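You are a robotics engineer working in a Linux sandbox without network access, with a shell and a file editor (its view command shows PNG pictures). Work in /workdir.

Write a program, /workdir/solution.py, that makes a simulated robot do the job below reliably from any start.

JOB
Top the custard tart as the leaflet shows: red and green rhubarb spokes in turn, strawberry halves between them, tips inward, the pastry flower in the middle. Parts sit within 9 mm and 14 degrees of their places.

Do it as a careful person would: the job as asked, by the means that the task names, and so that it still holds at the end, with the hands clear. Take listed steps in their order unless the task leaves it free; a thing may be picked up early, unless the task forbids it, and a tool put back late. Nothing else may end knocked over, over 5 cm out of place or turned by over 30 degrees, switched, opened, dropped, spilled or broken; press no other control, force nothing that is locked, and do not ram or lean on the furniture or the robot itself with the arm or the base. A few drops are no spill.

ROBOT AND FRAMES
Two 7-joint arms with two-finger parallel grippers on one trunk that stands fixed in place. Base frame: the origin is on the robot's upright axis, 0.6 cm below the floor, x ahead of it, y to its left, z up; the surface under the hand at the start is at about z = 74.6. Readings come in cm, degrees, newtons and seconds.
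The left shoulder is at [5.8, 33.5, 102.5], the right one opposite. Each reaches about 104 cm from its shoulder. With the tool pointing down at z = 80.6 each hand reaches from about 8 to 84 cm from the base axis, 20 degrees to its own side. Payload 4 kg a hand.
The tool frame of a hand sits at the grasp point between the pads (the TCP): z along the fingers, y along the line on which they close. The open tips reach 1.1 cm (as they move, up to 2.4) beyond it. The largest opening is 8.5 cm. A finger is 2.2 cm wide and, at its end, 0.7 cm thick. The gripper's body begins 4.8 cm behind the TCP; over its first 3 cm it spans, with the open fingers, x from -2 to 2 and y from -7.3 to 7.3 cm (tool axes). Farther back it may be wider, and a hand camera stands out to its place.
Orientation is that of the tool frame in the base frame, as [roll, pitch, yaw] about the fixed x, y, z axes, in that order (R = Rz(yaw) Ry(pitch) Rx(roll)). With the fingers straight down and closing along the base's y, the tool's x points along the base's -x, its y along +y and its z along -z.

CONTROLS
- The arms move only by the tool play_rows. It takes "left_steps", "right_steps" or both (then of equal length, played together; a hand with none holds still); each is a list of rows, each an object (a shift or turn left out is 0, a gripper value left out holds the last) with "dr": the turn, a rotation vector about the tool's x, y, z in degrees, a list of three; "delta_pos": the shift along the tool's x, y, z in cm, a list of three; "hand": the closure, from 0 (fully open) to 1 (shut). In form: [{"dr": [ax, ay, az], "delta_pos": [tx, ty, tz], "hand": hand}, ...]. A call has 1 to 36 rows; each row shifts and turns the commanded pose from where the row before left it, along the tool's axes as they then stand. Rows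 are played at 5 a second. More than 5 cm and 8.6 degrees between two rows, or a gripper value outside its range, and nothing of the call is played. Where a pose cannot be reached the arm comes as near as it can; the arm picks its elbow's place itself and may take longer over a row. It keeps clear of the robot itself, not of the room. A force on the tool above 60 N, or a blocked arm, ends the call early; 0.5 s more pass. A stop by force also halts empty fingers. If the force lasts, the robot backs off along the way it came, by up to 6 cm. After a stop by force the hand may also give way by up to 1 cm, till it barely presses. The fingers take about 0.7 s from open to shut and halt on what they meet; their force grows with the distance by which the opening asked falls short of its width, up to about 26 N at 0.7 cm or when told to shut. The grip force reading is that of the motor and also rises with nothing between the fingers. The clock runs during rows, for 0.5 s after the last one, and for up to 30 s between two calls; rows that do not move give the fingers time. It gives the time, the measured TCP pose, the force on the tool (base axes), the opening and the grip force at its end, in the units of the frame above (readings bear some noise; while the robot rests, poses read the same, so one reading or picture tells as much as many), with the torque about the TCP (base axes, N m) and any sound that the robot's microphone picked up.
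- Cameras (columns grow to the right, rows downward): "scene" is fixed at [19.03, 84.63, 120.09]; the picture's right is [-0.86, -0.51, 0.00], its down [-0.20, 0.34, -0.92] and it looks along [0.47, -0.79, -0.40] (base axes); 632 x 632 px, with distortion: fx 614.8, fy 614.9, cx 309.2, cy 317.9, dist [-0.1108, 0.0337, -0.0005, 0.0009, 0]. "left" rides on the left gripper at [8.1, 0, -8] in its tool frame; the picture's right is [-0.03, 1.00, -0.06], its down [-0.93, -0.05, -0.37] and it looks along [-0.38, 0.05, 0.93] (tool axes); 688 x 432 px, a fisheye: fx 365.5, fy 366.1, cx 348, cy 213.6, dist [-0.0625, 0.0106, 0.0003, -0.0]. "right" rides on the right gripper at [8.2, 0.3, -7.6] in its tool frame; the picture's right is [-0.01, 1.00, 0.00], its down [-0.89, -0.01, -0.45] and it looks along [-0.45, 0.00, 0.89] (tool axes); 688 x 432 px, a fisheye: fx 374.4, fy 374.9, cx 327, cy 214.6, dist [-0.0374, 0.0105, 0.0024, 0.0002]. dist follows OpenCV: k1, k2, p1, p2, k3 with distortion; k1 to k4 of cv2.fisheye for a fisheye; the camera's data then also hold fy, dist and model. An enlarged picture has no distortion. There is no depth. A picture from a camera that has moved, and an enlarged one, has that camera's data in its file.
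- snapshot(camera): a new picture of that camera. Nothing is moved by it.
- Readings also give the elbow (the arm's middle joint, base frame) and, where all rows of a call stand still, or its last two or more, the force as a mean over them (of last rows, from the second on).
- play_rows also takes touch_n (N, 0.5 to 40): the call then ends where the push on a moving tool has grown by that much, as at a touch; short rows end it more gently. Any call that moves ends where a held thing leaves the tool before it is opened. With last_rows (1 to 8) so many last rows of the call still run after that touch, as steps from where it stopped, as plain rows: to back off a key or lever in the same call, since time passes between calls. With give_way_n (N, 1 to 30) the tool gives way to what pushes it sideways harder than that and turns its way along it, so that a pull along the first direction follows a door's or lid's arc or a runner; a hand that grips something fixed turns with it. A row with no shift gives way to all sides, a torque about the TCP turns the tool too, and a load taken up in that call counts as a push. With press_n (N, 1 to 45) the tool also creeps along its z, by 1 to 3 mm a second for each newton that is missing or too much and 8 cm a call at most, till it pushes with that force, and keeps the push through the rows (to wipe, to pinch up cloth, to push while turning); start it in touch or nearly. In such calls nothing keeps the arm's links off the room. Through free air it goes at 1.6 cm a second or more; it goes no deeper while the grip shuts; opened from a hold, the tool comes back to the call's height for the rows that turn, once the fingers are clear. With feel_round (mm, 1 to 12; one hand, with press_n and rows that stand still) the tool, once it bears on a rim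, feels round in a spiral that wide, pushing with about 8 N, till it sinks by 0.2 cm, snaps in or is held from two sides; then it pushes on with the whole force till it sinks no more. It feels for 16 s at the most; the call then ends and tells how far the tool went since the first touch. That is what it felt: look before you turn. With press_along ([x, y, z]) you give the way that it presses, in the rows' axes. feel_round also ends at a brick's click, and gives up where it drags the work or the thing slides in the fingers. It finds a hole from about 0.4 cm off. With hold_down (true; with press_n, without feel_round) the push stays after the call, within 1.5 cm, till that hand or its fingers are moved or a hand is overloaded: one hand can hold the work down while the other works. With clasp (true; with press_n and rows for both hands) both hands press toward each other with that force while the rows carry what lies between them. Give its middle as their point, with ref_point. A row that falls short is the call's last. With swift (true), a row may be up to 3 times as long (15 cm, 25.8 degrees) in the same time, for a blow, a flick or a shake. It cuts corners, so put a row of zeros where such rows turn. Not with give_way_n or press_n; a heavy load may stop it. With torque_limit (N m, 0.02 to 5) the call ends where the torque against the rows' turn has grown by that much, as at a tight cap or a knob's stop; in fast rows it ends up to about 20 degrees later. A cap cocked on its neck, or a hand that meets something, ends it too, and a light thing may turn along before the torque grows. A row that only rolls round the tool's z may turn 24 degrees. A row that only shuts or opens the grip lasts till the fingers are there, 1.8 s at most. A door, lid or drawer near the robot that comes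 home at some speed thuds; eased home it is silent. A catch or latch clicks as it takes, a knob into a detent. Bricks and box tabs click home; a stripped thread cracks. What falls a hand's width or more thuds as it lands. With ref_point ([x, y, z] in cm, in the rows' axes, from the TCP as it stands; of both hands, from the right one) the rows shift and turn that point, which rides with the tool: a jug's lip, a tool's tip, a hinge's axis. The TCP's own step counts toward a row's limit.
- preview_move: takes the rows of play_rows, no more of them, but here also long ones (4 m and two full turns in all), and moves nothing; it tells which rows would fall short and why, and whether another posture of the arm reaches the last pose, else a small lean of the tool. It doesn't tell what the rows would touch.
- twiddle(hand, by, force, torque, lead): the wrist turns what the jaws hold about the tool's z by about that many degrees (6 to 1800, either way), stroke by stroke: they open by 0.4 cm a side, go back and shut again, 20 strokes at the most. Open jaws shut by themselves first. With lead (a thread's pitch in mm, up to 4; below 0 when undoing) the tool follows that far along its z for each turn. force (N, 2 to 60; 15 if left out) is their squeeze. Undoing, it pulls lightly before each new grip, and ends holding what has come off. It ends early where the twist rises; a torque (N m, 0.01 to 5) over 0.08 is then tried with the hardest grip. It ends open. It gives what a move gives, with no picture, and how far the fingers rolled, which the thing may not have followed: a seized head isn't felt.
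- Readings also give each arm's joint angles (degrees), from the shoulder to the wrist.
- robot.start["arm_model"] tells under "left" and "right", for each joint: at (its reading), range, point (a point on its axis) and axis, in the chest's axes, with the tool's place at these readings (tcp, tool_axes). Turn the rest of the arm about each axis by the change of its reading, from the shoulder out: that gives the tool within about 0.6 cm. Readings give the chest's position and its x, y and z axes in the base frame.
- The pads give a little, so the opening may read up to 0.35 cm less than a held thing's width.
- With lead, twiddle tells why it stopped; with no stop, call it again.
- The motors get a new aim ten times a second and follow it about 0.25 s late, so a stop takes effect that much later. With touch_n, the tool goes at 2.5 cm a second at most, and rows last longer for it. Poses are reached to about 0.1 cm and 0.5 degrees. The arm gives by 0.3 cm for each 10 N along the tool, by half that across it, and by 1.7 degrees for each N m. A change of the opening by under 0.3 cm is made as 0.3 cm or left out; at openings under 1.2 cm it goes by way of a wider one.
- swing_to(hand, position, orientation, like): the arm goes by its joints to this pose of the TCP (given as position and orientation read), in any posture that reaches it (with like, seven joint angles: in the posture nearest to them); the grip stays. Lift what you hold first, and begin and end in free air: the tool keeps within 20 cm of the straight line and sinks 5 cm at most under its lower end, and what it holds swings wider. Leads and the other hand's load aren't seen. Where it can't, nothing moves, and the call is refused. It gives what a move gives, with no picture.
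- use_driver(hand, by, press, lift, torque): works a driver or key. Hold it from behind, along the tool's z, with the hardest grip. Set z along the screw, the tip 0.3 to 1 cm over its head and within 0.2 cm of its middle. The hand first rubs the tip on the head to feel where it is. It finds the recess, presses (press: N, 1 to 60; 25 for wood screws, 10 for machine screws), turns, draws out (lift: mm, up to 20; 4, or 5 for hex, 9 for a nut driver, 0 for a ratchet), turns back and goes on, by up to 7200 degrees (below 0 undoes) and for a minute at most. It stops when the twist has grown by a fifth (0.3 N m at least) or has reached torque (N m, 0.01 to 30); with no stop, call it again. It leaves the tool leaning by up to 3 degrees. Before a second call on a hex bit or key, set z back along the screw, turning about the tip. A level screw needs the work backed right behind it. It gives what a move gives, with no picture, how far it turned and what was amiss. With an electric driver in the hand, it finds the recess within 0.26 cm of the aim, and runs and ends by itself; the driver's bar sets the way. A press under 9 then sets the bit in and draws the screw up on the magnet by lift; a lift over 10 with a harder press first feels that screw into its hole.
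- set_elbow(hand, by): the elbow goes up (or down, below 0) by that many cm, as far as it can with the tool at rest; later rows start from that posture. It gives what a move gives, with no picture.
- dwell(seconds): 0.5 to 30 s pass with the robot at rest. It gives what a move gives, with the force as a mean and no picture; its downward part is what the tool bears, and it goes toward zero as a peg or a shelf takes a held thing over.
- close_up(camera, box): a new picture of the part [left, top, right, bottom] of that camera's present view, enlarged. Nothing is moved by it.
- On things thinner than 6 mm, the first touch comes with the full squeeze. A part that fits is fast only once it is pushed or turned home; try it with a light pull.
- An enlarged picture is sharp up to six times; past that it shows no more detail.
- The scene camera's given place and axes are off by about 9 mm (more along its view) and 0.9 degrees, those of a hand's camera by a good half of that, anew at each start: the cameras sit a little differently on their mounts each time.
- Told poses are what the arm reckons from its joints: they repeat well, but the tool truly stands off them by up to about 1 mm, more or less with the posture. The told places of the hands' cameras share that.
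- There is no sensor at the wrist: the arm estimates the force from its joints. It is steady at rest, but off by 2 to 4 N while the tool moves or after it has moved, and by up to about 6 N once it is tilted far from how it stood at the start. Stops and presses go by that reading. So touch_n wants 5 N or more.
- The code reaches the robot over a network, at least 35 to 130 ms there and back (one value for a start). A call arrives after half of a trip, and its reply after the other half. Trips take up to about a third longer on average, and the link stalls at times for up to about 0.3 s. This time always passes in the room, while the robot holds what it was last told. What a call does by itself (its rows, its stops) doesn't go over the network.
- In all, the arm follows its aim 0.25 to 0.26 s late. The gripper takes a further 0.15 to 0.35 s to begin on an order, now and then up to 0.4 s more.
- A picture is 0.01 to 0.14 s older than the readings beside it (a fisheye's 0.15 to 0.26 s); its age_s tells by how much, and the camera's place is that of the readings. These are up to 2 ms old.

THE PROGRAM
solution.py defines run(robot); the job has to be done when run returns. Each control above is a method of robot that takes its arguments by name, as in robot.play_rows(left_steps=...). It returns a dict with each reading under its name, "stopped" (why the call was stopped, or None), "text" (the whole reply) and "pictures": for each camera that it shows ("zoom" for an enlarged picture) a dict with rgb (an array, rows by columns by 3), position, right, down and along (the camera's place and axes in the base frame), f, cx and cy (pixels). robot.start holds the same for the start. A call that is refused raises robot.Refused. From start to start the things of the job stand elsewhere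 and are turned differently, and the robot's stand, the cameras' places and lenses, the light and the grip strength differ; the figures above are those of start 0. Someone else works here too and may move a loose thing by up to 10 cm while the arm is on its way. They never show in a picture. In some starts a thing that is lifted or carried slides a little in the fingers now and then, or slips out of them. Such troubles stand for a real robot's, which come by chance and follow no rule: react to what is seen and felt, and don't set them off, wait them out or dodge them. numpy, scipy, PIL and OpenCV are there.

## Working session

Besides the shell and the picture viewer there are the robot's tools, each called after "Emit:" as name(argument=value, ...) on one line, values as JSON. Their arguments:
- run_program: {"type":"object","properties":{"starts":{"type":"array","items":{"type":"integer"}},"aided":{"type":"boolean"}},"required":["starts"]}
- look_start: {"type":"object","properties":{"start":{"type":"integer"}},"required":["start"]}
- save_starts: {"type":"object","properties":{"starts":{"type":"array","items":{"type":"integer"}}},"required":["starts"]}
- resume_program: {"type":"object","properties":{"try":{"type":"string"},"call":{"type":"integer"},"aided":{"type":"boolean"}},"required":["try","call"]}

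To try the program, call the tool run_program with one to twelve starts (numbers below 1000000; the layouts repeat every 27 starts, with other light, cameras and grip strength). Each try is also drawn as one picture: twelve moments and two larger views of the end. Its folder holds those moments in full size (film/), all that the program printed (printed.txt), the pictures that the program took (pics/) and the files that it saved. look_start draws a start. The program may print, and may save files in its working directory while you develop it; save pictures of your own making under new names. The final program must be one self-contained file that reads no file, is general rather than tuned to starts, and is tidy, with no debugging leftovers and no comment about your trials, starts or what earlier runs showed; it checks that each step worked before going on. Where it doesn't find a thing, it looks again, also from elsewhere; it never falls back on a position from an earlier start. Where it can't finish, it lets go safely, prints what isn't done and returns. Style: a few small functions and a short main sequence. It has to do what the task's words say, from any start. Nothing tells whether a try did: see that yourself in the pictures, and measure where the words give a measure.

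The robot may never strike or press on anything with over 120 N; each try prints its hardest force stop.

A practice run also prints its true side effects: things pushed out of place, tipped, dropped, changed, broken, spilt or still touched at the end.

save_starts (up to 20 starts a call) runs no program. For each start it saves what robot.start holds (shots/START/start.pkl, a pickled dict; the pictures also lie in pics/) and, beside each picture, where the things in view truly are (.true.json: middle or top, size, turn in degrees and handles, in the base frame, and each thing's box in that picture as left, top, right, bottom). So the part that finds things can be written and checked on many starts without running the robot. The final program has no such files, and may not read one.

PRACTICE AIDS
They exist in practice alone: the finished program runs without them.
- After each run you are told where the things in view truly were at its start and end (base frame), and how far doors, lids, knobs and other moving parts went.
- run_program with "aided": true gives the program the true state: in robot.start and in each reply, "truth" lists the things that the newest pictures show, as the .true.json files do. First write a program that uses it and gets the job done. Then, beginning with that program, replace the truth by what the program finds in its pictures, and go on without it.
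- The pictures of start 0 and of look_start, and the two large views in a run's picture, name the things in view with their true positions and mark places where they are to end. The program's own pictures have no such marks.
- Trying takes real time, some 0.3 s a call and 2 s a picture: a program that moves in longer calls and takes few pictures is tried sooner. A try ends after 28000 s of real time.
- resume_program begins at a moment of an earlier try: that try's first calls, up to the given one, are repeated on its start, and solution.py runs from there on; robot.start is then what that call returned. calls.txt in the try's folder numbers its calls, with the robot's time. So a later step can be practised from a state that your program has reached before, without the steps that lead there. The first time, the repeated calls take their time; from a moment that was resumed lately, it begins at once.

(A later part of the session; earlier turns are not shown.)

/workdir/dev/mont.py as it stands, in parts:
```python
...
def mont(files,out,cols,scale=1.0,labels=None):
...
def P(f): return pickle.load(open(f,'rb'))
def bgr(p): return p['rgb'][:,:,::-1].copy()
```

```bash
cd /workdir && cat dev/p1.py
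```

```text
"""Top the custard tart as the leaflet shows: flower, red spokes, green spokes, strawberries.

Lengths are in cm and angles in degrees. A pose is a 4 x 4 matrix in the base frame. A part's
own frame lies in the middle of its flat underside, with x along it (toward a berry's tip).
"""
import itertools
import math
from collections import namedtuple
from dataclasses import dataclass, field

import cv2
import numpy as np
from scipy import ndimage
from scipy.optimize import least_squares, minimize
from scipy.spatial import ConvexHull, cKDTree
from scipy.spatial.transform import Rotation

# The leaflet's plan and the sizes of the things; heights count from the table top.
SPOKE_RADIUS, BERRY_RADIUS = 6.4, 8.15
RIM_OUTER, RIM_INNER, FLUTES, FLUTE_DEPTH = 11.28, 10.38, 40, 0.12
BOARD_TOP, CUSTARD_TOP, RIM_TOP = 0.8, 2.0, 2.7
LEAFLET_WIDTH, LEAFLET_BACK, LEAFLET_HEIGHT = 40.6, 15.0, 26.8
FLOWER, RED, GREEN, BERRY = "pastry flower", "red rhubarb", "green rhubarb", "strawberry half"
FULL_GAP = 8.5


# ---------------------------------------------------------------- geometry

def pose(position=(0, 0, 0), yaw=0.0, pitch=0.0, roll=0.0):
    matrix = np.eye(4)
    matrix[:3, :3] = Rotation.from_euler("xyz", [roll, pitch, yaw], degrees=True).as_matrix()
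    matrix[:3, 3] = position
    return matrix


def nudge(vector):
    """The pose given by a shift and a rotation vector in radians."""
    matrix = np.eye(4)
    matrix[:3, :3] = cv2.Rodrigues(np.array(vector[3:], float))[0]
    matrix[:3, 3] = vector[:3]
    return matrix


def moved(frame, points):
    return np.asarray(points) @ frame[:3, :3].T + frame[:3, 3]


def yaw_of(frame):
    return math.degrees(math.atan2(frame[1, 0], frame[0, 0]))


def tilt_of(frame):
    return math.degrees(math.acos(np.clip(frame[2, 2], -1, 1)))


def wrap(angle, period=360):
    return (angle + period / 2) % period - period / 2


def ring(radius, height, count):
    angle = np.arange(count) * 2 * np.pi / count
    return np.stack([radius * np.cos(angle), radius * np.sin(angle), np.full(count, height)], -1)


def grid(low, high, height, step):
    x, y = np.mgrid[low[0]:high[0]:step, low[1]:high[1]:step]
    return np.stack([x, y, np.full(x.shape, height)], -1)


# ---------------------------------------------------------------- shapes of the parts

class Shape:
    """A part's body, and points along the edges of its convex, coloured portion."""

    def __init__(self, colour, symmetry, corners, body=None, toppled=()):
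        self.colour, self.symmetry = colour, symmetry
        hull = ConvexHull(corners)
        points, normals = [], []
        for face, (triangle, neighbours) in enumerate(zip(hull.simplices, hull.neighbors)):
            for corner, other in enumerate(neighbours):
                pair = hull.equations[[face, other], :3]
                if face < other and pair[0] @ pair[1] < 0.99999:
                    a, b = corners[np.delete(triangle, corner)]
                    count = math.ceil(np.linalg.norm(a - b) / 0.25)
                    points += [a + (b - a) * (i + 0.5) / count for i in range(count)]
                    normals += [pair] * count
        self.points, self.normals = np.array(points), np.array(normals)
        self.skin = abs(self.normals[..., 0]) < 0.999          # cut ends are pale
        self.body = self.points if body is None else body
        self.middle = (self.body.min(0) + self.body.max(0)) / 2
        turns = [pose(pitch=pitch, roll=roll) @ pose(-self.middle) for pitch, roll in ((0, 0), *toppled)]
        self.rests = [pose([0, 0, -moved(turn, self.body)[:, 2].min()]) @ turn for turn in turns]


def loft(profile, section):
    return np.array([(x, scale * y, scale * z) for x, scale in profile for y, z in section])


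def make_shapes():
    arch = np.linspace(0, np.pi, 11)
    berry = loft([(1.6, 0), (1.55, 0.26), (1.43, 0.48), (1.1, 0.82), (0.7, 1.09), (0.3, 1.26),
                  (-0.1, 1.36), (-0.5, 1.4), (-0.9, 1.36), (-1.3, 1.25), (-1.6, 1.03)],
                 list(zip(np.cos(arch), 1.06 * np.sin(arch))))
    side = [(0.9, 0), (0.9, 0.55), (0.8, 0.98), (0.58, 1.25), (0.22, 1.4)]
    stick = loft([(-2.9, 1), (2.9, 1)], side + [(-y, z) for y, z in side])
    jam = np.vstack([ring(0.83, 0.92, 20), ring(0.7, 1.1, 20), ring(0.3, 1.2, 20)])
    pastry = np.vstack([ring(r, z, 40) for r, z in ((2.35, 0), (2.35, 0.9), (1.6, 1), (0.7, 1.2))])
    rolled = [(0, 97), (0, -97), (0, 180)]
    return {FLOWER: Shape("red", 45, jam, pastry),
            RED: Shape("red", 180, stick, toppled=rolled),
            GREEN: Shape("green", 180, stick, toppled=rolled),
            BERRY: Shape("red", 360, berry, toppled=[(-89.9, 0), (0, 180)])}


SHAPES = make_shapes()


@dataclass(eq=False)
class Part:
    kind: str
    pose: np.ndarray

    @property
    def shape(self):
        return SHAPES[self.kind]

    @property
    def middle(self):
        return moved(self.pose, self.shape.middle)

    @property
    def body(self):
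        return moved(self.pose, self.shape.body)


def apart(a, b):
    return np.linalg.norm((a.middle - b.middle)[:2])


def tip_reach(gap):
    """How far the fingertips stand out beyond the TCP."""
    return float(np.interp(gap, [1.8, 2.8, 4, 6, 7.3, FULL_GAP], [2.43, 2.38, 2.27, 1.92, 1.58, 1.1]))


# ---------------------------------------------------------------- pictures

def surroundings(score):
    """The level that a colour score has on the large surfaces near each pixel."""
    small = ndimage.maximum_filter(ndimage.median_filter(score[4::8, 4::8], 25), 5)
    return cv2.resize(small, score.shape[::-1])


def edge_distance(chroma, seeds):
    """Grow sure pixels to the colour edge; give each pixel's signed distance from that edge."""
    seeds = ndimage.binary_opening(seeds, np.ones((3, 3)))
    near = ndimage.binary_fill_holes(ndimage.binary_dilation(seeds, iterations=7))
    nearest = ndimage.distance_transform_edt(near, return_distances=False, return_indices=True)
    behind = cv2.blur(chroma, (3, 3))[tuple(nearest)]
    weight = seeds.astype(np.float32)
    own = cv2.blur(chroma * weight[..., None], (21, 21)) / (cv2.blur(weight, (21, 21))[..., None] + 1e-6)
    contrast = np.linalg.norm(own - behind, axis=-1) + 1e-6
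    mask = near & (((chroma - behind) * (own - behind)).sum(-1) / contrast > np.clip(0.3 * contrast, 0.11, 0.24))
    mask = cv2.morphologyEx(mask.astype(np.uint8), cv2.MORPH_CLOSE, np.ones((3, 3)))
    mask = ndimage.binary_opening(ndimage.binary_fill_holes(mask), np.ones((3, 3))).astype(np.uint8)
    inside, outside = (cv2.distanceTransform(m, cv2.DIST_L2, 5) for m in (mask, 1 - mask))
    return cv2.GaussianBlur(np.where(mask, 0.5 - inside, np.minimum(outside, 200) - 0.5), (0, 0), 0.8)


class View:
    """A picture of a hand's camera, with the maps that the searches work on."""

    def __init__(self, picture, tool, gap, mount):
        self.picture, self.tool = picture, tool
        self.told = np.eye(4)
        self.told[:3] = np.array([picture[key] for key in ("right", "down", "along", "position")]).T
        self.set_mount(mount)
        self.log = np.log(cv2.GaussianBlur(picture["rgb"].astype(np.float32), (0, 0), 0.8) + 8)
        chroma = self.log[..., [0, 2]] - self.log[..., 1:2]
        red, blue = chroma[..., 0], chroma[..., 1]
        redness, greenness = red + 0.5 * blue, -red - 0.35 * blue
        seeds = {"red": redness > np.maximum(surroundings(redness) + 0.3, 0.58),
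                 "green": (greenness > np.maximum(surroundings(greenness), -0.02) + 0.18)
                 & (blue < -0.25) & (red < 0.06)}
        self.edges = {colour: edge_distance(chroma, mask) for colour, mask in seeds.items()}
        self.grey = cv2.blur(red - blue, (3, 3)) < 0.16
        self.free = self.free_of_fingers(gap)

    def set_mount(self, mount):
        """Correct the camera's told pose by the error of its mount."""
        self.camera = self.told @ mount
        self.eye = self.camera[:3, 3]

    def free_of_fingers(self, gap):
        free = np.zeros(self.log.shape[:2], np.uint8)
        free[3:-3, 3:-3] = 1
        levels = [(1.3, -0.12, 1.0, tip_reach(gap) + 0.2), (1.4, -0.12, 1.9, tip_reach(gap) - 3.5),
                  (2.2, -0.3, 4.5, tip_reach(gap) - 4.6), (2.2, -2.5, 6.0, tip_reach(gap) - 7.5)]
        for side, pair in itertools.product((1, -1), zip(levels, levels[1:])):
            corners = [(x, side * (gap / 2 + y), z) for half, inner, outer, z in pair
                       for x in (-half, half) for y in (inner, outer)]
            cv2.fillConvexPoly(free, cv2.convexHull(self.project(moved(self.tool, corners)).astype(np.int32)), 0)
        return free

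    def project(self, points):
        local = (points - self.eye) @ self.camera[:3, :3]
        aside = np.hypot(local[..., 0], local[..., 1]) + 1e-9
        angle, lens = np.arctan2(aside, local[..., 2]), self.picture
        scale = angle * np.polyval([*lens["dist"][::-1], 1], angle ** 2) / aside
        return local[..., :2] * scale[..., None] * [lens["f"], lens["fy"]] + [lens["cx"], lens["cy"]]

    def rays(self, pixels):
        """Lines of sight in the camera's axes."""
        lens = self.picture
        matrix = np.array([[lens["f"], 0, lens["cx"]], [0, lens["fy"], lens["cy"]], [0, 0, 1]])
        flat = cv2.fisheye.undistortPoints(pixels[None].astype(float), matrix, np.array(lens["dist"]))[0]
        return np.column_stack([flat, np.ones(len(flat))])

    def sample(self, image, points, order=1):
        where = np.moveaxis(self.project(points)[..., ::-1], -1, 0)
        if image.ndim == 3:
            layers = np.moveaxis(image, -1, 0)
            return np.stack([ndimage.map_coordinates(i, where, order=order, mode="nearest") for i in layers], -1)
        return ndimage.map_coordinates(image, where, order=order, mode="nearest")

    def sees(self, points):
        return self.sample(self.free, points, 0) > 0


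def vote(views, points, mask_of):
    """Count the views that see each point, and the share of them in which it lies in a mask."""
    seen = np.array([view.sees(points) for view in views])
    hits = np.array([view.sample(mask_of(view), points, 0) for view in views])
    return seen.sum(0), (seen & hits).sum(0) / np.maximum(seen.sum(0), 1)


# ---------------------------------------------------------------- finding the parts

LOOSE = np.array([2, 2, 0.6, 0.5, 0.5, 2])          # how far a fit may stray: cm and radians
LEVEL = np.array([2, 2, 1e-3, 1e-3, 1e-3, 2])
GOOD_FIT = 0.11


def outline_errors(part, view):
    """Points on the part's outline, how far outside its colour patch they lie, and the slope of that."""
    shape = part.shape
    eye = (view.eye - part.pose[:3, 3]) @ part.pose[:3, :3]
    front = np.einsum("nfk,nk->nf", shape.normals, eye - shape.points) > 0
    on_outline = (front & shape.skin).sum(1) == 1
    if part.kind == BERRY:                                      # its cut end is partly red
        on_outline &= front.sum(1) == 1
    points = moved(part.pose, shape.points[on_outline])
    points = points[view.sees(points)]
    probes = points + 0.03 * np.eye(4, 3, -1)[:, None]
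    error = view.sample(view.edges[shape.colour], probes)
    error = error * np.linalg.norm(points - view.eye, axis=1) / view.picture["f"]
    return points, error[0], (error[1:] - error[0]).T / 0.03


def misfit(part, views):
    errors = np.concatenate([outline_errors(part, view)[1] for view in views])
    return np.minimum(abs(errors), 0.3).mean() if len(errors) > 15 else 1.0


def robust_weights(errors, scale):
    return 1 / np.sqrt(1 + (errors / scale) ** 2) / 0.15


def fit(part, views, freedom=LOOSE, rounds=12):
    """Shift and turn a part until its outline matches all the views."""
    part, strayed = Part(part.kind, part.pose.copy()), np.zeros(6)
    for scale in np.geomspace(0.5, 0.07, rounds):
        points, errors, slopes = map(np.concatenate, zip(*(outline_errors(part, v) for v in views)))
        pivot, weights = part.middle, robust_weights(errors, scale)
        rows = np.hstack([slopes, np.cross(points - pivot, slopes)]) * weights[:, None]
        step = -np.linalg.solve(rows.T @ rows + np.diag(freedom ** -2.0 + 2),
                                rows.T @ (errors * weights) + strayed / freedom ** 2)
        strayed += step
        part.pose[:3, 3] -= pivot
        part.pose = nudge(step) @ part.pose
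        part.pose[:3, 3] += pivot
    return part


def petal_yaw(flower, views):
    """The direction of one of the flower's eight petals."""
    wave, circle = 0, np.exp(8j * np.arange(96) * 2 * np.pi / 96)
    rings = np.array([ring(r, 0.55, 96) for r in (1.6, 2.2, 2.35, 2.5, 2.65, 3.1)]) + flower.pose[:3, 3]
    for view in views:
        colours = view.sample(view.log, rings)
        colours = colours - 0.9 * colours.mean(-1, keepdims=True)
        pastry = colours[1:-1].mean(0) @ (np.median(colours[0], 0) - np.median(colours[-1], 0))
        wave += ((pastry - pastry.mean()) * view.sees(rings[2])) @ circle
    return np.degrees(np.angle(wave)) / 8


def best_fit(guesses, views, freedom, keep=2):
    """Fit all guesses roughly and the likeliest ones finely; a toppled part needs clear evidence."""
    def doubt(part):
        return misfit(part, views) * (1.25 if tilt_of(part.pose) > 60 else 1)

    rough = sorted((fit(guess, views, LEVEL, 5) for guess in guesses), key=doubt)
    return min((fit(part, views, freedom) for part in rough[:keep]), key=doubt)


def identify(colour, spot, views, levels):
    """The part that best explains a colour patch: resting on a surface at one of the levels, or leaning."""
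    guesses = [Part(kind, pose([*spot[:2], np.mean(levels)], yaw)) for kind, shape in SHAPES.items()
               if shape.colour == colour for yaw in range(0, shape.symmetry, 45)]
    first = best_fit(guesses, views, LEVEL, keep=3)
    guesses = [Part(first.kind, pose([*first.middle[:2], z], yaw_of(first.pose)) @ rest)
               for z in levels for rest in first.shape.rests]
    if colour == "red" and first.kind != RED:
        guesses += [Part(BERRY, pose([*first.middle[:2], z], yaw) @ SHAPES[BERRY].rests[1])
                    for z in levels for yaw in range(0, 360, 90)]
    resting = best_fit(guesses, views, LEVEL)
    if resting.kind == FLOWER:
        return Part(FLOWER, pose(resting.pose[:3, 3], petal_yaw(resting, views)))
    leaning = fit(first, views)
    margin = 0.008 if len(levels) > 1 and tilt_of(leaning.pose) > 6 else 0.035
    return leaning if misfit(leaning, views) < misfit(resting, views) - margin else resting


def find_parts(views, area, scene):
    """All the parts that show on a grid of points."""
    parts = []
    for colour in ("red", "green"):
        seen, share = vote(views, area, lambda view: view.edges[colour] < 1)
        patches = (seen >= min(2, len(views))) & (share > 0.7) & ~scene.behind_leaflet(area)
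        while (depth := ndimage.distance_transform_edt(patches)).max() > 1.5:
            spot = area[np.unravel_index((ndimage.uniform_filter(depth, 3) * patches).argmax(), depth.shape)]
            patches &= np.linalg.norm(area - spot, axis=-1) > 1.2
            part = identify(colour, spot, views, scene.levels_at(spot, views))
            if misfit(part, views) < GOOD_FIT and all(apart(part, other) > 1.3 for other in parts):
                parts.append(part)
                patches[patches] = cKDTree(part.body[:, :2]).query(area[patches][:, :2])[0] > 0.6
    return parts


# ---------------------------------------------------------------- finding the tart and the leaflet

WORK_AREA = (36, -54), (94, 62)


def edge_map(view, area):
    """The strength of colour edges on a level grid, as a function of their direction."""
    colours = view.sample(view.log, area)
    along_x, along_y = (ndimage.gaussian_filter(colours, (1, 1, 0), order=o) for o in ((1, 0, 0), (0, 1, 0)))
    tensor = np.stack([(a * b).sum(-1) for a, b in ((along_x, along_x), (along_x, along_y), (along_y, along_y))])
    return tensor * view.sees(area)


def rough_tart(views, height, step=0.2):
    """The middle of the best circle of the rim's size."""
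    area = grid(*WORK_AREA, height, step)
    x, y = np.mgrid[-60:61, -60:61] * step
    radius = np.hypot(x, y) + 1e-6
    band = ((radius > RIM_INNER - 0.3) & (radius < RIM_OUTER + 0.3)) / radius ** 2
    score = 0
    for view in views:
        xx, xy, yy = edge_map(view, area)
        strength = xx + yy + 0.06 ** 2
        score += cv2.filter2D((xx - yy) / strength, -1, band * (x * x - y * y), borderType=cv2.BORDER_CONSTANT)
        score += cv2.filter2D(2 * xy / strength, -1, band * 2 * x * y, borderType=cv2.BORDER_CONSTANT)
    return area[np.unravel_index(score.argmax(), score.shape)]


def fit_rim(views, middle, step=0.06):
    """Match the fluted rim near a guess: its middle, the direction of a crest, and how well it shows."""
    area = grid(middle - 13, middle + 13, middle[2], step)
    angle = np.arange(8 * FLUTES) * 2 * np.pi / (8 * FLUTES)
    outward = np.stack([np.cos(angle), np.sin(angle)])
    maps = [edge_map(view, area) for view in views]

    def edge_strength(centre, radii):
        where = ((centre - area[0, 0, :2])[:, None, None] + outward[:, None] * radii) / step
        weights = np.stack([outward[0] ** 2, 2 * outward[0] * outward[1], outward[1] ** 2])
        squares = [sum(ndimage.map_coordinates(layer, where, order=1) * weight
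                       for layer, weight in zip(tensor, weights)) for tensor in maps]
        return np.mean([square / (square + 0.04 ** 2) for square in squares])

    def mismatch(guess):
        wave = FLUTE_DEPTH * np.cos(FLUTES * (angle - guess[2] / RIM_OUTER))
        return -edge_strength(guess[:2], np.array([[RIM_INNER], [RIM_OUTER]]) + wave)

    starts = [np.array([middle[0] + x, middle[1] + y, crest]) for x in (-0.2, 0, 0.2) for y in (-0.2, 0, 0.2)
              for crest in (0, 0.45, 0.9, 1.35)]
    start = min(starts, key=mismatch)
    best = minimize(mismatch, start, method="Nelder-Mead",
                    options=dict(initial_simplex=start + 0.1 * np.eye(4, 3, -1), xatol=0.01))
    shown = np.mean([view.sees(ring(RIM_OUTER, 0, 60) + middle) for view in views])
    return best.x[:2], math.degrees(best.x[2] / RIM_OUTER), -best.fun / max(shown, 0.15)


def find_leaflet(views, table, tart, step=0.25):
    """The middle of the leaflet's foot: a white strip of known length behind the tart, with wood before it."""
    length, best = round(LEAFLET_WIDTH / step), (-np.inf, None)
    for yaw in np.arange(-20, 20.1, 1):
        area = moved(pose([*tart, table], yaw), grid((9, -42), (34, 42), 0, step))
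        white = vote(views, area, lambda view: view.grey)[1]
        foot = np.roll(white, -2, 0) - np.roll(white, 2, 0)
        score = 2 * ndimage.uniform_filter1d(foot, length, 1) - ndimage.uniform_filter1d(foot, length + 24, 1)
        score = ndimage.uniform_filter1d(score, 3, 0)[4:-4]
        if score.max() > best[0]:
            best = score.max(), pose(area[4:-4][np.unravel_index(score.argmax(), score.shape)], yaw)
    return best[1]


# ---------------------------------------------------------------- a camera's mount

def patch_rays(view, height):
    """Lines of sight to the middles of the colour patches that are as large as a part."""
    mask = np.minimum(view.edges["red"], view.edges["green"]) < 0
    _, labels, stats, middles = cv2.connectedComponentsWithStats(mask.astype(np.uint8))
    rays = view.rays(middles)
    rays /= np.linalg.norm(rays, axis=1, keepdims=True)
    steepness = np.maximum(-rays @ view.camera[2, :3], 0.1)
    size = stats[:, cv2.CC_STAT_AREA] * ((view.eye[2] - height) / steepness / view.picture["f"]) ** 2
    whole = ~np.isin(np.arange(len(rays)), labels[view.free == 0])
    return rays[whole & (size > 4) & (size < 14) & (steepness > 0.6)]


def rough_mount(views, height):
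    """The mount error with which the views agree on where the colour patches lie."""
    sights = [patch_rays(view, height) for view in views]

    def disagreement(vector):
        spots = []
        for view, rays in zip(views, sights):
            camera = view.told @ nudge(vector)
            rays = rays @ camera[:3, :3].T
            spots.append((camera[:3, 3] + rays * (height - camera[2, 3]) / rays[:, 2:])[:, :2])
        gaps = np.vstack([(a[:, None] - b).reshape(-1, 2) for a, b in itertools.combinations(spots, 2)])
        return gaps

    vector, spread = np.zeros(6), np.array([0.5, 0.5, 0.5, 0.01, 0.01, 0.01])
    for limit in (2.5, 1.2, 0.7):
        same = np.linalg.norm(disagreement(vector), axis=1) < limit
        vector = least_squares(lambda v: np.append(disagreement(v)[same], 0.15 * v / spread), vector,
                               x_scale=spread, loss="soft_l1", f_scale=0.15).x
    return nudge(vector)


def refine_mount(mount, views, parts):
    """Fit the mount error together with the places of parts that lie flat."""
    parts = [part for part in parts if tilt_of(part.pose) < 1 and part.kind != FLOWER]
    for _ in range(4):
        stiffness, pull = np.diag(np.array([0.5, 0.5, 0.5, 0.01, 0.01, 0.01]) ** -2), np.zeros(6)
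        for part in parts:
            blocks = []
            for view in views:
                points, errors, slopes = outline_errors(part, view)
                axes = view.camera[:3, :3]
                blocks.append(np.column_stack([
                    slopes[:, :2], np.cross(points - part.middle, slopes)[:, 2], np.ones(len(points)),
                    slopes @ axes, np.cross(points - view.eye, slopes) @ axes, errors])
                    * robust_weights(errors, 0.1)[:, None])
            own, rest = np.hsplit(np.vstack(blocks), [4])
            rest = rest - own @ np.linalg.lstsq(own, rest, rcond=None)[0]
            stiffness += rest[:, :6].T @ rest[:, :6]
            pull += rest[:, :6].T @ rest[:, 6]
        mount = mount @ nudge(np.linalg.solve(stiffness, pull))
        for view in views:
            view.set_mount(mount)
        parts = [fit(part, views, LEVEL, 3) for part in parts]
    return mount


# ---------------------------------------------------------------- what is known of the table

@dataclass
class Scene:
    table: float
    tart: np.ndarray = None            # on the custard's middle, x along the first red spoke
    leaflet: np.ndarray = None
    parts: list = field(default_factory=list)

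    def from_tart(self, points):
        return np.linalg.norm(np.asarray(points)[..., :2] - self.tart[:2, 3], axis=-1)

    def behind_leaflet(self, points):
        local = moved(np.linalg.inv(self.leaflet), points)
        return (local[..., 0] > 0) & (abs(local[..., 1]) < LEAFLET_WIDTH / 2 + 0.3 * local[..., 0])

    def search_area(self, low, high):
        """A grid that runs through the parts, wherever they lie."""
        area = grid(low, high, self.table + BOARD_TOP + 0.5, 0.2)
        area[self.from_tart(area) < RIM_OUTER, 2] = self.table + CUSTARD_TOP + 0.8
        return area

    def is_board(self, points, views):
        seen, share = vote(views, points, lambda view: view.grey)
        return (seen > 0) & (share > 0.6)

    def levels_at(self, spot, views):
        """The heights of the surfaces on which a part at this spot may rest."""
        if self.from_tart(spot) < RIM_OUTER:
            return [self.table + CUSTARD_TOP]
        around = np.vstack([ring(r, self.table + BOARD_TOP, 24) for r in (2.2, 3.2)]) + [*spot[:2], 0]
        seen, coloured = vote(views, around, lambda view: np.minimum(*view.edges.values()) < 4)
        bare = around[(seen > 0) & (coloured < 0.3)]
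        share = self.is_board(bare, views).mean() if len(bare) > 15 else 0.5
        return [self.table] * int(share < 0.9) + [self.table + BOARD_TOP] * int(share > 0.05)
```

```bash
cd /workdir && cat dev/base.py dev/t1.py dev/mont.py dev/room.py; cat solution.py | tail -80
```

```text
import numpy as np, pickle, math, time
from scipy.spatial.transform import Rotation as Rot
np.set_printoptions(precision=2,suppress=True,linewidth=200)
def R_of(o): return Rot.from_euler('xyz',o,degrees=True).as_matrix()
def down(yaw,lean=0,roll=0): return Rot.from_euler('ZYX',[yaw,-lean,roll],degrees=True).as_matrix()@np.diag([-1,1,-1.])
class A:
    def __init__(s,robot,h):
        s.r=robot;s.h=h;s.last=robot.start;s.log=[]
    def pose(s): return np.array(s.last[s.h+'_position']),R_of(s.last[s.h+'_orientation'])
    def go(s,q,S=None,hand=None,v=4.5,still=1,**kw):
        p,R=s.pose(); q=np.array(q,float); S=R if S is None else S
        rv=Rot.from_matrix(R.T@S).as_rotvec(degrees=True)
        n=max(1,math.ceil(np.linalg.norm(q-p)/v),math.ceil(np.linalg.norm(rv)/8))
        out=[]
        for i in range(n):
            Ri=R@Rot.from_rotvec(rv*i/n,degrees=True).as_matrix()
            r=dict(dr=(rv/n).tolist(),delta_pos=(Ri.T@(q-p)/n).tolist())
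            if hand is not None: r['hand']=hand
            out.append(r)
        out+=[dict(delta_pos=[0,0,0])]*still
        s.last=s.r.play_rows(**{s.h+'_steps':out},**kw)
        p,R=s.pose();h=s.h;l=s.last
        print(h,'t',l['time_s'],'to',q,'err',p-q,Rot.from_matrix(R.T@S).as_rotvec(degrees=True),'J',l[h+'_joint angles'],'F',l[h+'_contact_force'],'gap',l[h+'_finger_gap'],l[h+'_finger_force'],l['stopped'],s.extra())
    def extra(s):
        return [x for x in s.last['text'].split('\n') if not x.startswith(('time_s','left_','right_','chest'))and 'joints allow' not in x]
    def grip(s,hand,n=1):
        s.last=l=s.r.play_rows(**{s.h+'_steps':[dict(hand=hand)]*n});h=s.h
        print(h,'t',l['time_s'],'hand',round(hand,3),'gap',l[h+'_finger_gap'],l[h+'_finger_force'],l[h+'_position'],'F',l[h+'_contact_force'],l['stopped'],s.extra())
    def snap(s,name,box=None):
        r=s.r.snapshot(camera=s.h) if box is None else s.r.close_up(camera=s.h,box=[int(b) for b in box])
        pic=list(r['pictures'].values())[0]; pic['tool']=s.pose(); pic['gap']=s.last[s.h+'_finger_gap']; pic['truth']=r.get('truth'); pic['hand']=s.h
        pickle.dump(pic,open(name+'.pkl','wb'))
        return pic
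    def zoom(s,name,X,size):
        pic=s.snap(name+'_full'); u=proj(pic,np.array(X,float)[None])[0]
        w=size/2*pic['f']/np.linalg.norm(X-pic['position'])
        return s.snap(name,[max(0,u[0]-w),max(0,u[1]-w),min(688,u[0]+w),min(432,u[1]+w)])
def proj(pic,X):
    d=(X-pic['position'])@np.array([pic['right'],pic['down'],pic['along']]).T
    if pic.get('model')=='fisheye':
        r=np.hypot(d[...,0],d[...,1])+1e-12;t=np.arctan2(r,d[...,2]);k=pic['dist']
        s=t*(1+k[0]*t**2+k[1]*t**4+k[2]*t**6+k[3]*t**8)/r
    else: s=1/d[...,2]
    return np.stack([pic['cx']+pic['f']*s*d[...,0],pic['cy']+pic.get('fy',pic['f'])*s*d[...,1]],-1)
def ik(h,p,R):
    s=1 if h=='left' else -1
    w=p-30.95*R[:,2]-np.array([6,33*s,102.48]);d=np.linalg.norm(w)
    if d>73.3: return None
    az=math.atan2(w[1],w[0]);j4=math.acos((d*d-42.08**2-31.44**2)/(2*42.08*31.44))
    j2=math.acos(w[2]/d)-math.atan2(31.44*math.sin(j4),42.08+31.44*math.cos(j4))
    a,b,c=(Rot.from_euler('ZY',[az,j2+j4]).inv()*Rot.from_matrix(R@np.diag([-1,-1,1]))).as_euler('ZYZ')
    return np.degrees([-s*az,j2,0,j4,s*a,b,s*c])
def swing(s,q,S):
    q=np.array(q,float);J=ik(s.h,q,S);t=time.time()
    try: s.last=l=s.r.swing_to(hand=s.h,position=q.tolist(),orientation=Rot.from_matrix(S).as_euler('xyz',degrees=True).tolist(),like=J.tolist())
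    except s.r.Refused as e: print('REFUSED',e);return
    p,R=s.pose();h=s.h
    print(h,'t',l['time_s'],'SWING',q,'err',p-q,Rot.from_matrix(R.T@S).as_rotvec(degrees=True),'J',l[h+'_joint angles'],'like',J.round(0),'gap',l[h+'_finger_gap'],l[h+'_finger_force'],l['stopped'],s.extra(),'real',round(time.time()-t,1))
A.swing=swing
def H(g): return float(np.clip(1-g/8.5,0,1))
import sys;sys.path.insert(0,'dev')
import glob,time
from mont import mont,P,bgr
from room import truth
from p1 import *
np.set_printoptions(precision=2,suppress=True,linewidth=200)
def load(f,mount=np.eye(4)):
    p=P(f);T=np.eye(4);T[:3,3],T[:3,:3]=p['tool'];return View(p,T,p['gap'],mount)
def draw(v,parts,s=1):
    im=cv2.resize(bgr(v.picture),None,fx=s,fy=s,interpolation=cv2.INTER_CUBIC)
    for m,c in((v.edges['red'],(255,255,255)),(v.edges['green'],(255,0,255)),(v.free.astype(np.float32)-.5,(0,255,255))):
        cs,_=cv2.findContours((cv2.resize(m,None,fx=s,fy=s)<0).astype(np.uint8),cv2.RETR_LIST,cv2.CHAIN_APPROX_NONE);cv2.drawContours(im,cs,-1,c,1)
    for p in parts:
        for u in v.project(outline_errors(p,v)[0]): cv2.circle(im,tuple(int(x) for x in (u+.5)*s),1 if s>1 else 0,(255,200,0),-1)
    return im
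if __name__=='__main__':
  M={}
  for d in sorted(glob.glob('runs/006*')):
    i=int(d.split('start')[1]);T=truth(i);z=T[0]['foot_top_z'][0]
    if len(sys.argv)>1 and str(i) not in sys.argv[1:]: continue
    for h in('left','right'):
        t0=time.time()
        V=[load(f'{d}/{h}{k}.pkl') for k in range(5)]
        m=rough_mount(V,z+1.15);m0=m
        for v in V:v.set_mount(m)
        c=rough_tart(V,z+RIM_TOP);S=Scene(z,pose([*c[:2],z+2]));S.leaflet=find_leaflet(V,z,c[:2])
        area=S.search_area((40,5) if h=='left' else(40,-50),(90,58) if h=='left' else (90,5))
        parts=find_parts(V,area,S)
        m=refine_mount(m,V,parts);M[i,h]=m
        parts=find_parts(V,area,S);c2,cr,q=fit_rim(V,c)
        E=[];odd=[]
        for p in parts:
            t=min(T,key=lambda t:np.linalg.norm(p.middle-t['centre']));e=p.middle-t['centre']
            if np.linalg.norm(e)>1.5: odd.append(f'{p.kind[:3]}{yaw_of(p.pose):.0f}');continue
            ye=wrap(yaw_of(p.pose)-t['yaw'],p.shape.symmetry)
            if t['tilt'] or tilt_of(p.pose)>1 or t['name'][:3]!=p.kind[:3]: odd.append(f"{p.kind[:3]} T{t['tilt']}/{tilt_of(p.pose):.0f} y{ye:.0f}")
            else:E.append([*e,ye,misfit(p,V),np.median(np.concatenate([outline_errors(p,v)[1] for v in V]))])
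        print(i,h[0],len(parts),m[:3,3],'max',np.abs(E).max(0)[:5],'bias %.3f'%np.mean(E,0)[5],odd,'tart',c[:2]-T[0]['centre'][:2],c2-T[0]['centre'][:2],'%.1f %.2f'%(wrap(cr-T[0]['yaw'],9),q),'leaf',S.leaflet[:2,3].round(1),round(yaw_of(S.leaflet)),'%.0fs'%(time.time()-t0))
  if len(sys.argv)==1:
    import pickle;pickle.dump(M,open('dev/mounts.pkl','wb'))
import cv2,numpy as np,sys
def mont(files,out,cols,scale=1.0,labels=None):
    ims=[cv2.imread(f) if isinstance(f,str) else f for f in files]
    ims=[cv2.resize(i,None,fx=scale,fy=scale,interpolation=cv2.INTER_AREA if scale<1 else cv2.INTER_CUBIC) for i in ims]
    h=max(i.shape[0] for i in ims);w=max(i.shape[1] for i in ims)
    rows=(len(ims)+cols-1)//cols
    M=np.zeros((rows*h,cols*w,3),np.uint8)
    for k,i in enumerate(ims):
        i=i.copy()
        if labels: cv2.putText(i,str(labels[k]),(5,20),0,0.6,(255,255,0),2)
        M[k//cols*h:k//cols*h+i.shape[0],k%cols*w:k%cols*w+i.shape[1]]=i
    cv2.imwrite(out,M)
import pickle
def P(f): return pickle.load(open(f,'rb'))
def bgr(p): return p['rgb'][:,:,::-1].copy()
import sys;sys.path.insert(0,'dev')
from mont import *
from base import *
def projs(pic,X):
    d=(X-pic['position'])@np.array([pic['right'],pic['down'],pic['along']]).T
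    x=d[...,:2]/d[...,2:];r2=(x**2).sum(-1,keepdims=True);k=pic['dist']
    x=x*(1+k[0]*r2+k[1]*r2**2)
    return x*[pic['f'],pic['fy']]+[pic['cx'],pic['cy']]
import json
def truth(i):
    return json.load(open(f'shots/{i}/pics/000_scene.true.json'))['things']
if __name__=='__main__':
  out=[];S=[0,4,5,7,9,10,13,16,22,26]
  for i in S:
    d=P(f'shots/{i}/start.pkl');z=truth(i)[0]['foot_top_z'][0]
    k=2.6
    xs=120-np.arange(int(110*k))/k;ys=65-np.arange(int(145*k))/k
    X=np.stack([*np.meshgrid(xs,ys,indexing='ij'),np.full((len(xs),len(ys)),z)],-1)
    u=projs(d['pictures']['scene'],X).astype(np.float32)
    W=cv2.remap(bgr(d['pictures']['scene']),u[...,0],u[...,1],cv2.INTER_LINEAR)
    for x in range(20,121,20):
        for y in range(-80,61,20): cv2.circle(W,(int((65-y)*k),int((120-x)*k)),2 if y else 3,(255,0,0) if y else (255,255,0),-1)
    out.append(W)
  mont(out,'dev/m1.png',5,1,S)
import numpy as np, pickle, math, time
from scipy.spatial.transform import Rotation as Rot
np.set_printoptions(precision=2,suppress=True,linewidth=200)
def R_of(o): return Rot.from_euler('xyz',o,degrees=True).as_matrix()
def down(yaw,lean=0,roll=0): return Rot.from_euler('ZYX',[yaw,-lean,roll],degrees=True).as_matrix()@np.diag([-1,1,-1.])
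class A:
    def __init__(s,robot,h):
        s.r=robot;s.h=h;s.last=robot.start;s.log=[]
    def pose(s): return np.array(s.last[s.h+'_position']),R_of(s.last[s.h+'_orientation'])
    def go(s,q,S=None,hand=None,v=4.5,still=1,**kw):
        p,R=s.pose(); q=np.array(q,float); S=R if S is None else S
        rv=Rot.from_matrix(R.T@S).as_rotvec(degrees=True)
        n=max(1,math.ceil(np.linalg.norm(q-p)/v),math.ceil(np.linalg.norm(rv)/8))
        out=[]
        for i in range(n):
            Ri=R@Rot.from_rotvec(rv*i/n,degrees=True).as_matrix()
            r=dict(dr=(rv/n).tolist(),delta_pos=(Ri.T@(q-p)/n).tolist())
            if hand is not None: r['hand']=hand
            out.append(r)
        out+=[dict(delta_pos=[0,0,0])]*still
        s.last=s.r.play_rows(**{s.h+'_steps':out},**kw)
        p,R=s.pose();h=s.h;l=s.last
        print(h,'t',l['time_s'],'to',q,'err',p-q,Rot.from_matrix(R.T@S).as_rotvec(degrees=True),'J',l[h+'_joint angles'],'F',l[h+'_contact_force'],'gap',l[h+'_finger_gap'],l[h+'_finger_force'],l['stopped'],s.extra())
    def extra(s):
        return [x for x in s.last['text'].split('\n') if not x.startswith(('time_s','left_','right_','chest'))and 'joints allow' not in x]
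    def grip(s,hand,n=1):
        s.last=l=s.r.play_rows(**{s.h+'_steps':[dict(hand=hand)]*n});h=s.h
        print(h,'t',l['time_s'],'hand',round(hand,3),'gap',l[h+'_finger_gap'],l[h+'_finger_force'],l[h+'_position'],'F',l[h+'_contact_force'],l['stopped'],s.extra())
    def snap(s,name,box=None):
        r=s.r.snapshot(camera=s.h) if box is None else s.r.close_up(camera=s.h,box=[int(b) for b in box])
        pic=list(r['pictures'].values())[0]; pic['tool']=s.pose(); pic['gap']=s.last[s.h+'_finger_gap']; pic['truth']=r.get('truth'); pic['hand']=s.h
        pickle.dump(pic,open(name+'.pkl','wb'))
        return pic
    def zoom(s,name,X,size):
        pic=s.snap(name+'_full'); u=proj(pic,np.array(X,float)[None])[0]
        w=size/2*pic['f']/np.linalg.norm(X-pic['position'])
        return s.snap(name,[max(0,u[0]-w),max(0,u[1]-w),min(688,u[0]+w),min(432,u[1]+w)])
def proj(pic,X):
    d=(X-pic['position'])@np.array([pic['right'],pic['down'],pic['along']]).T
    if pic.get('model')=='fisheye':
        r=np.hypot(d[...,0],d[...,1])+1e-12;t=np.arctan2(r,d[...,2]);k=pic['dist']
        s=t*(1+k[0]*t**2+k[1]*t**4+k[2]*t**6+k[3]*t**8)/r
    else: s=1/d[...,2]
    return np.stack([pic['cx']+pic['f']*s*d[...,0],pic['cy']+pic.get('fy',pic['f'])*s*d[...,1]],-1)
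def ik(h,p,R):
    s=1 if h=='left' else -1
    w=p-30.95*R[:,2]-np.array([6,33*s,102.48]);d=np.linalg.norm(w)
    if d>73.3: return None
    az=math.atan2(w[1],w[0]);j4=math.acos((d*d-42.08**2-31.44**2)/(2*42.08*31.44))
    j2=math.acos(w[2]/d)-math.atan2(31.44*math.sin(j4),42.08+31.44*math.cos(j4))
    a,b,c=(Rot.from_euler('ZY',[az,j2+j4]).inv()*Rot.from_matrix(R@np.diag([-1,-1,1]))).as_euler('ZYZ')
    return np.degrees([-s*az,j2,0,j4,s*a,b,s*c])
def swing(s,q,S):
    q=np.array(q,float);J=ik(s.h,q,S);t=time.time()
    try: s.last=l=s.r.swing_to(hand=s.h,position=q.tolist(),orientation=Rot.from_matrix(S).as_euler('xyz',degrees=True).tolist(),like=J.tolist())
    except s.r.Refused as e: print('REFUSED',e);return
    p,R=s.pose();h=s.h
    print(h,'t',l['time_s'],'SWING',q,'err',p-q,Rot.from_matrix(R.T@S).as_rotvec(degrees=True),'J',l[h+'_joint angles'],'like',J.round(0),'gap',l[h+'_finger_gap'],l[h+'_finger_force'],l['stopped'],s.extra(),'real',round(time.time()-t,1))
A.swing=swing
def H(g): return float(np.clip(1-g/8.5,0,1))
def run(robot):
    import io,contextlib
    with open('log.txt','w') as f, contextlib.redirect_stdout(f): run2(robot)
def run2(robot):
    L=A(robot,'left');R=A(robot,'right')
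    for a,s in((L,1),(R,-1)):
        j7=np.clip(robot.start[a.h+'_joint angles'][6],-150,150)
        a.swing([42,33 if s>0 else -28,100],down((0 if s>0 else 8)-180-s*j7))
    for a,s in((L,1),(R,-1)):
        V=[(56,25,35),(62,10,90),(71,24,180),(63,31,270),(60,5,270)]
        for i,(x,y,yaw) in enumerate(V):
            a.swing([x,3+s*y,96],down(s*yaw))
            a.last=robot.dwell(seconds=.5)
            a.snap(f'{a.h}{i}')
        a.swing([40,s*15,82],down(180))
        a.go([40,s*15,78.2],down(180),H(2.8),still=2)
        a.go([40,s*15,74.7],v=0.1,touch_n=5,still=0)
        a.go([40,s*15,88]);a.last=robot.dwell(seconds=.5)
        a.snap(f'{a.h}_fing')
        a.swing([38,33 if s>0 else -28,96],down(180))
```

View /workdir/start0/pics/000_scene.png

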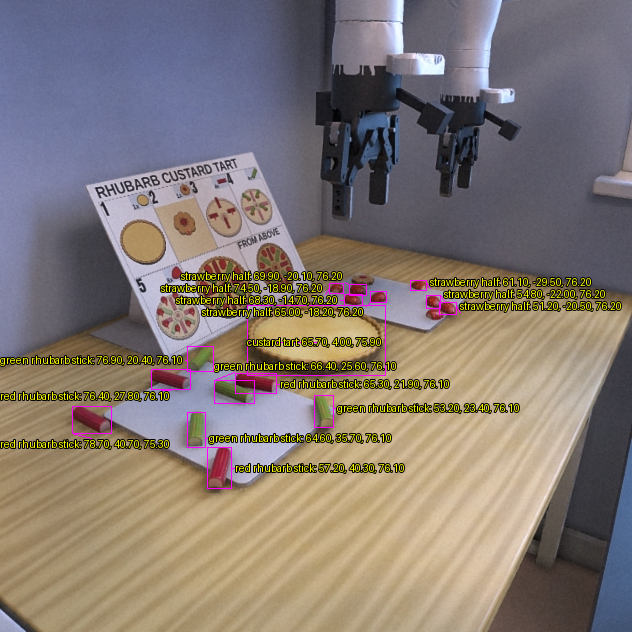

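```bash
cd /workdir && export OMP_NUM_THREADS=1 && python -c "
import sys;sys.path.insert(0,'dev')
from mont import *
ims=[bgr(P(f'runs/006_start{s}/{h}{k}.pkl')) for s,h in((2,'left'),(26,'right')) for k in (0,1,2,3,4)]
mont(ims,'dev/m1.png',3,0.75)
"; cat shots/0/pics/000_scene.true.json | head -c 1500
```

```text
{"time_s": 0.0, "things": [{"name": "custard tart", "centre": [65.7, 4.0, 75.9], "size": [22.8, 22.8, 2.7], "yaw": -106.0, "tilt": 0, "foot_top_z": [74.6, 77.3], "box": [247, 305, 385, 375]}, {"name": "red rhubarb stick", "centre": [57.2, 40.3, 76.1], "size": [5.8, 1.8, 1.4], "yaw": 119.0, "tilt": 0, "foot_top_z": [75.4, 76.8], "box": [207, 447, 231, 488]}, {"name": "green rhubarb stick", "centre": [64.6, 35.7, 76.1], "size": [5.8, 1.8, 1.4], "yaw": -52.0, "tilt": 0, "foot_top_z": [75.4, 76.8], "box": [187, 412, 205, 447]}, {"name": "red rhubarb stick", "centre": [76.4, 27.8, 76.1], "size": [5.8, 1.8, 1.4], "yaw": -175.0, "tilt": 0, "foot_top_z": [75.4, 76.8], "box": [151, 369, 190, 389]}, {"name": "green rhubarb stick", "centre": [53.2, 23.4, 76.1], "size": [5.8, 1.8, 1.4], "yaw": -51.0, "tilt": 0, "foot_top_z": [75.4, 76.8], "box": [314, 395, 333, 427]}, {"name": "red rhubarb stick", "centre": [65.3, 21.9, 76.1], "size": [5.8, 1.8, 1.4], "yaw": 10.0, "tilt": 0, "foot_top_z": [75.4, 76.8], "box": [235, 373, 276, 393]}, {"name": "green rhubarb stick", "centre": [66.4, 25.6, 76.1], "size": [5.8, 1.8, 1.4], "yaw": 177.0, "tilt": 0, "foot_top_z": [75.4, 76.8], "box": [214, 380, 254, 403]}, {"name": "red rhubarb stick", "centre": [78.7, 40.7, 75.3], "size": [5.8, 1.8, 1.4], "yaw": 176.0, "tilt": 0, "foot_top_z": [74.6, 76.0], "box": [72, 406, 111, 433]}, {"name": "green rhubarb stick", "centre": [76.9, 20.4, 76.1], "size": [5.8, 1.8, 1.4], "yaw": -72.0, "tilt":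 0, "foot_top_z": [
```

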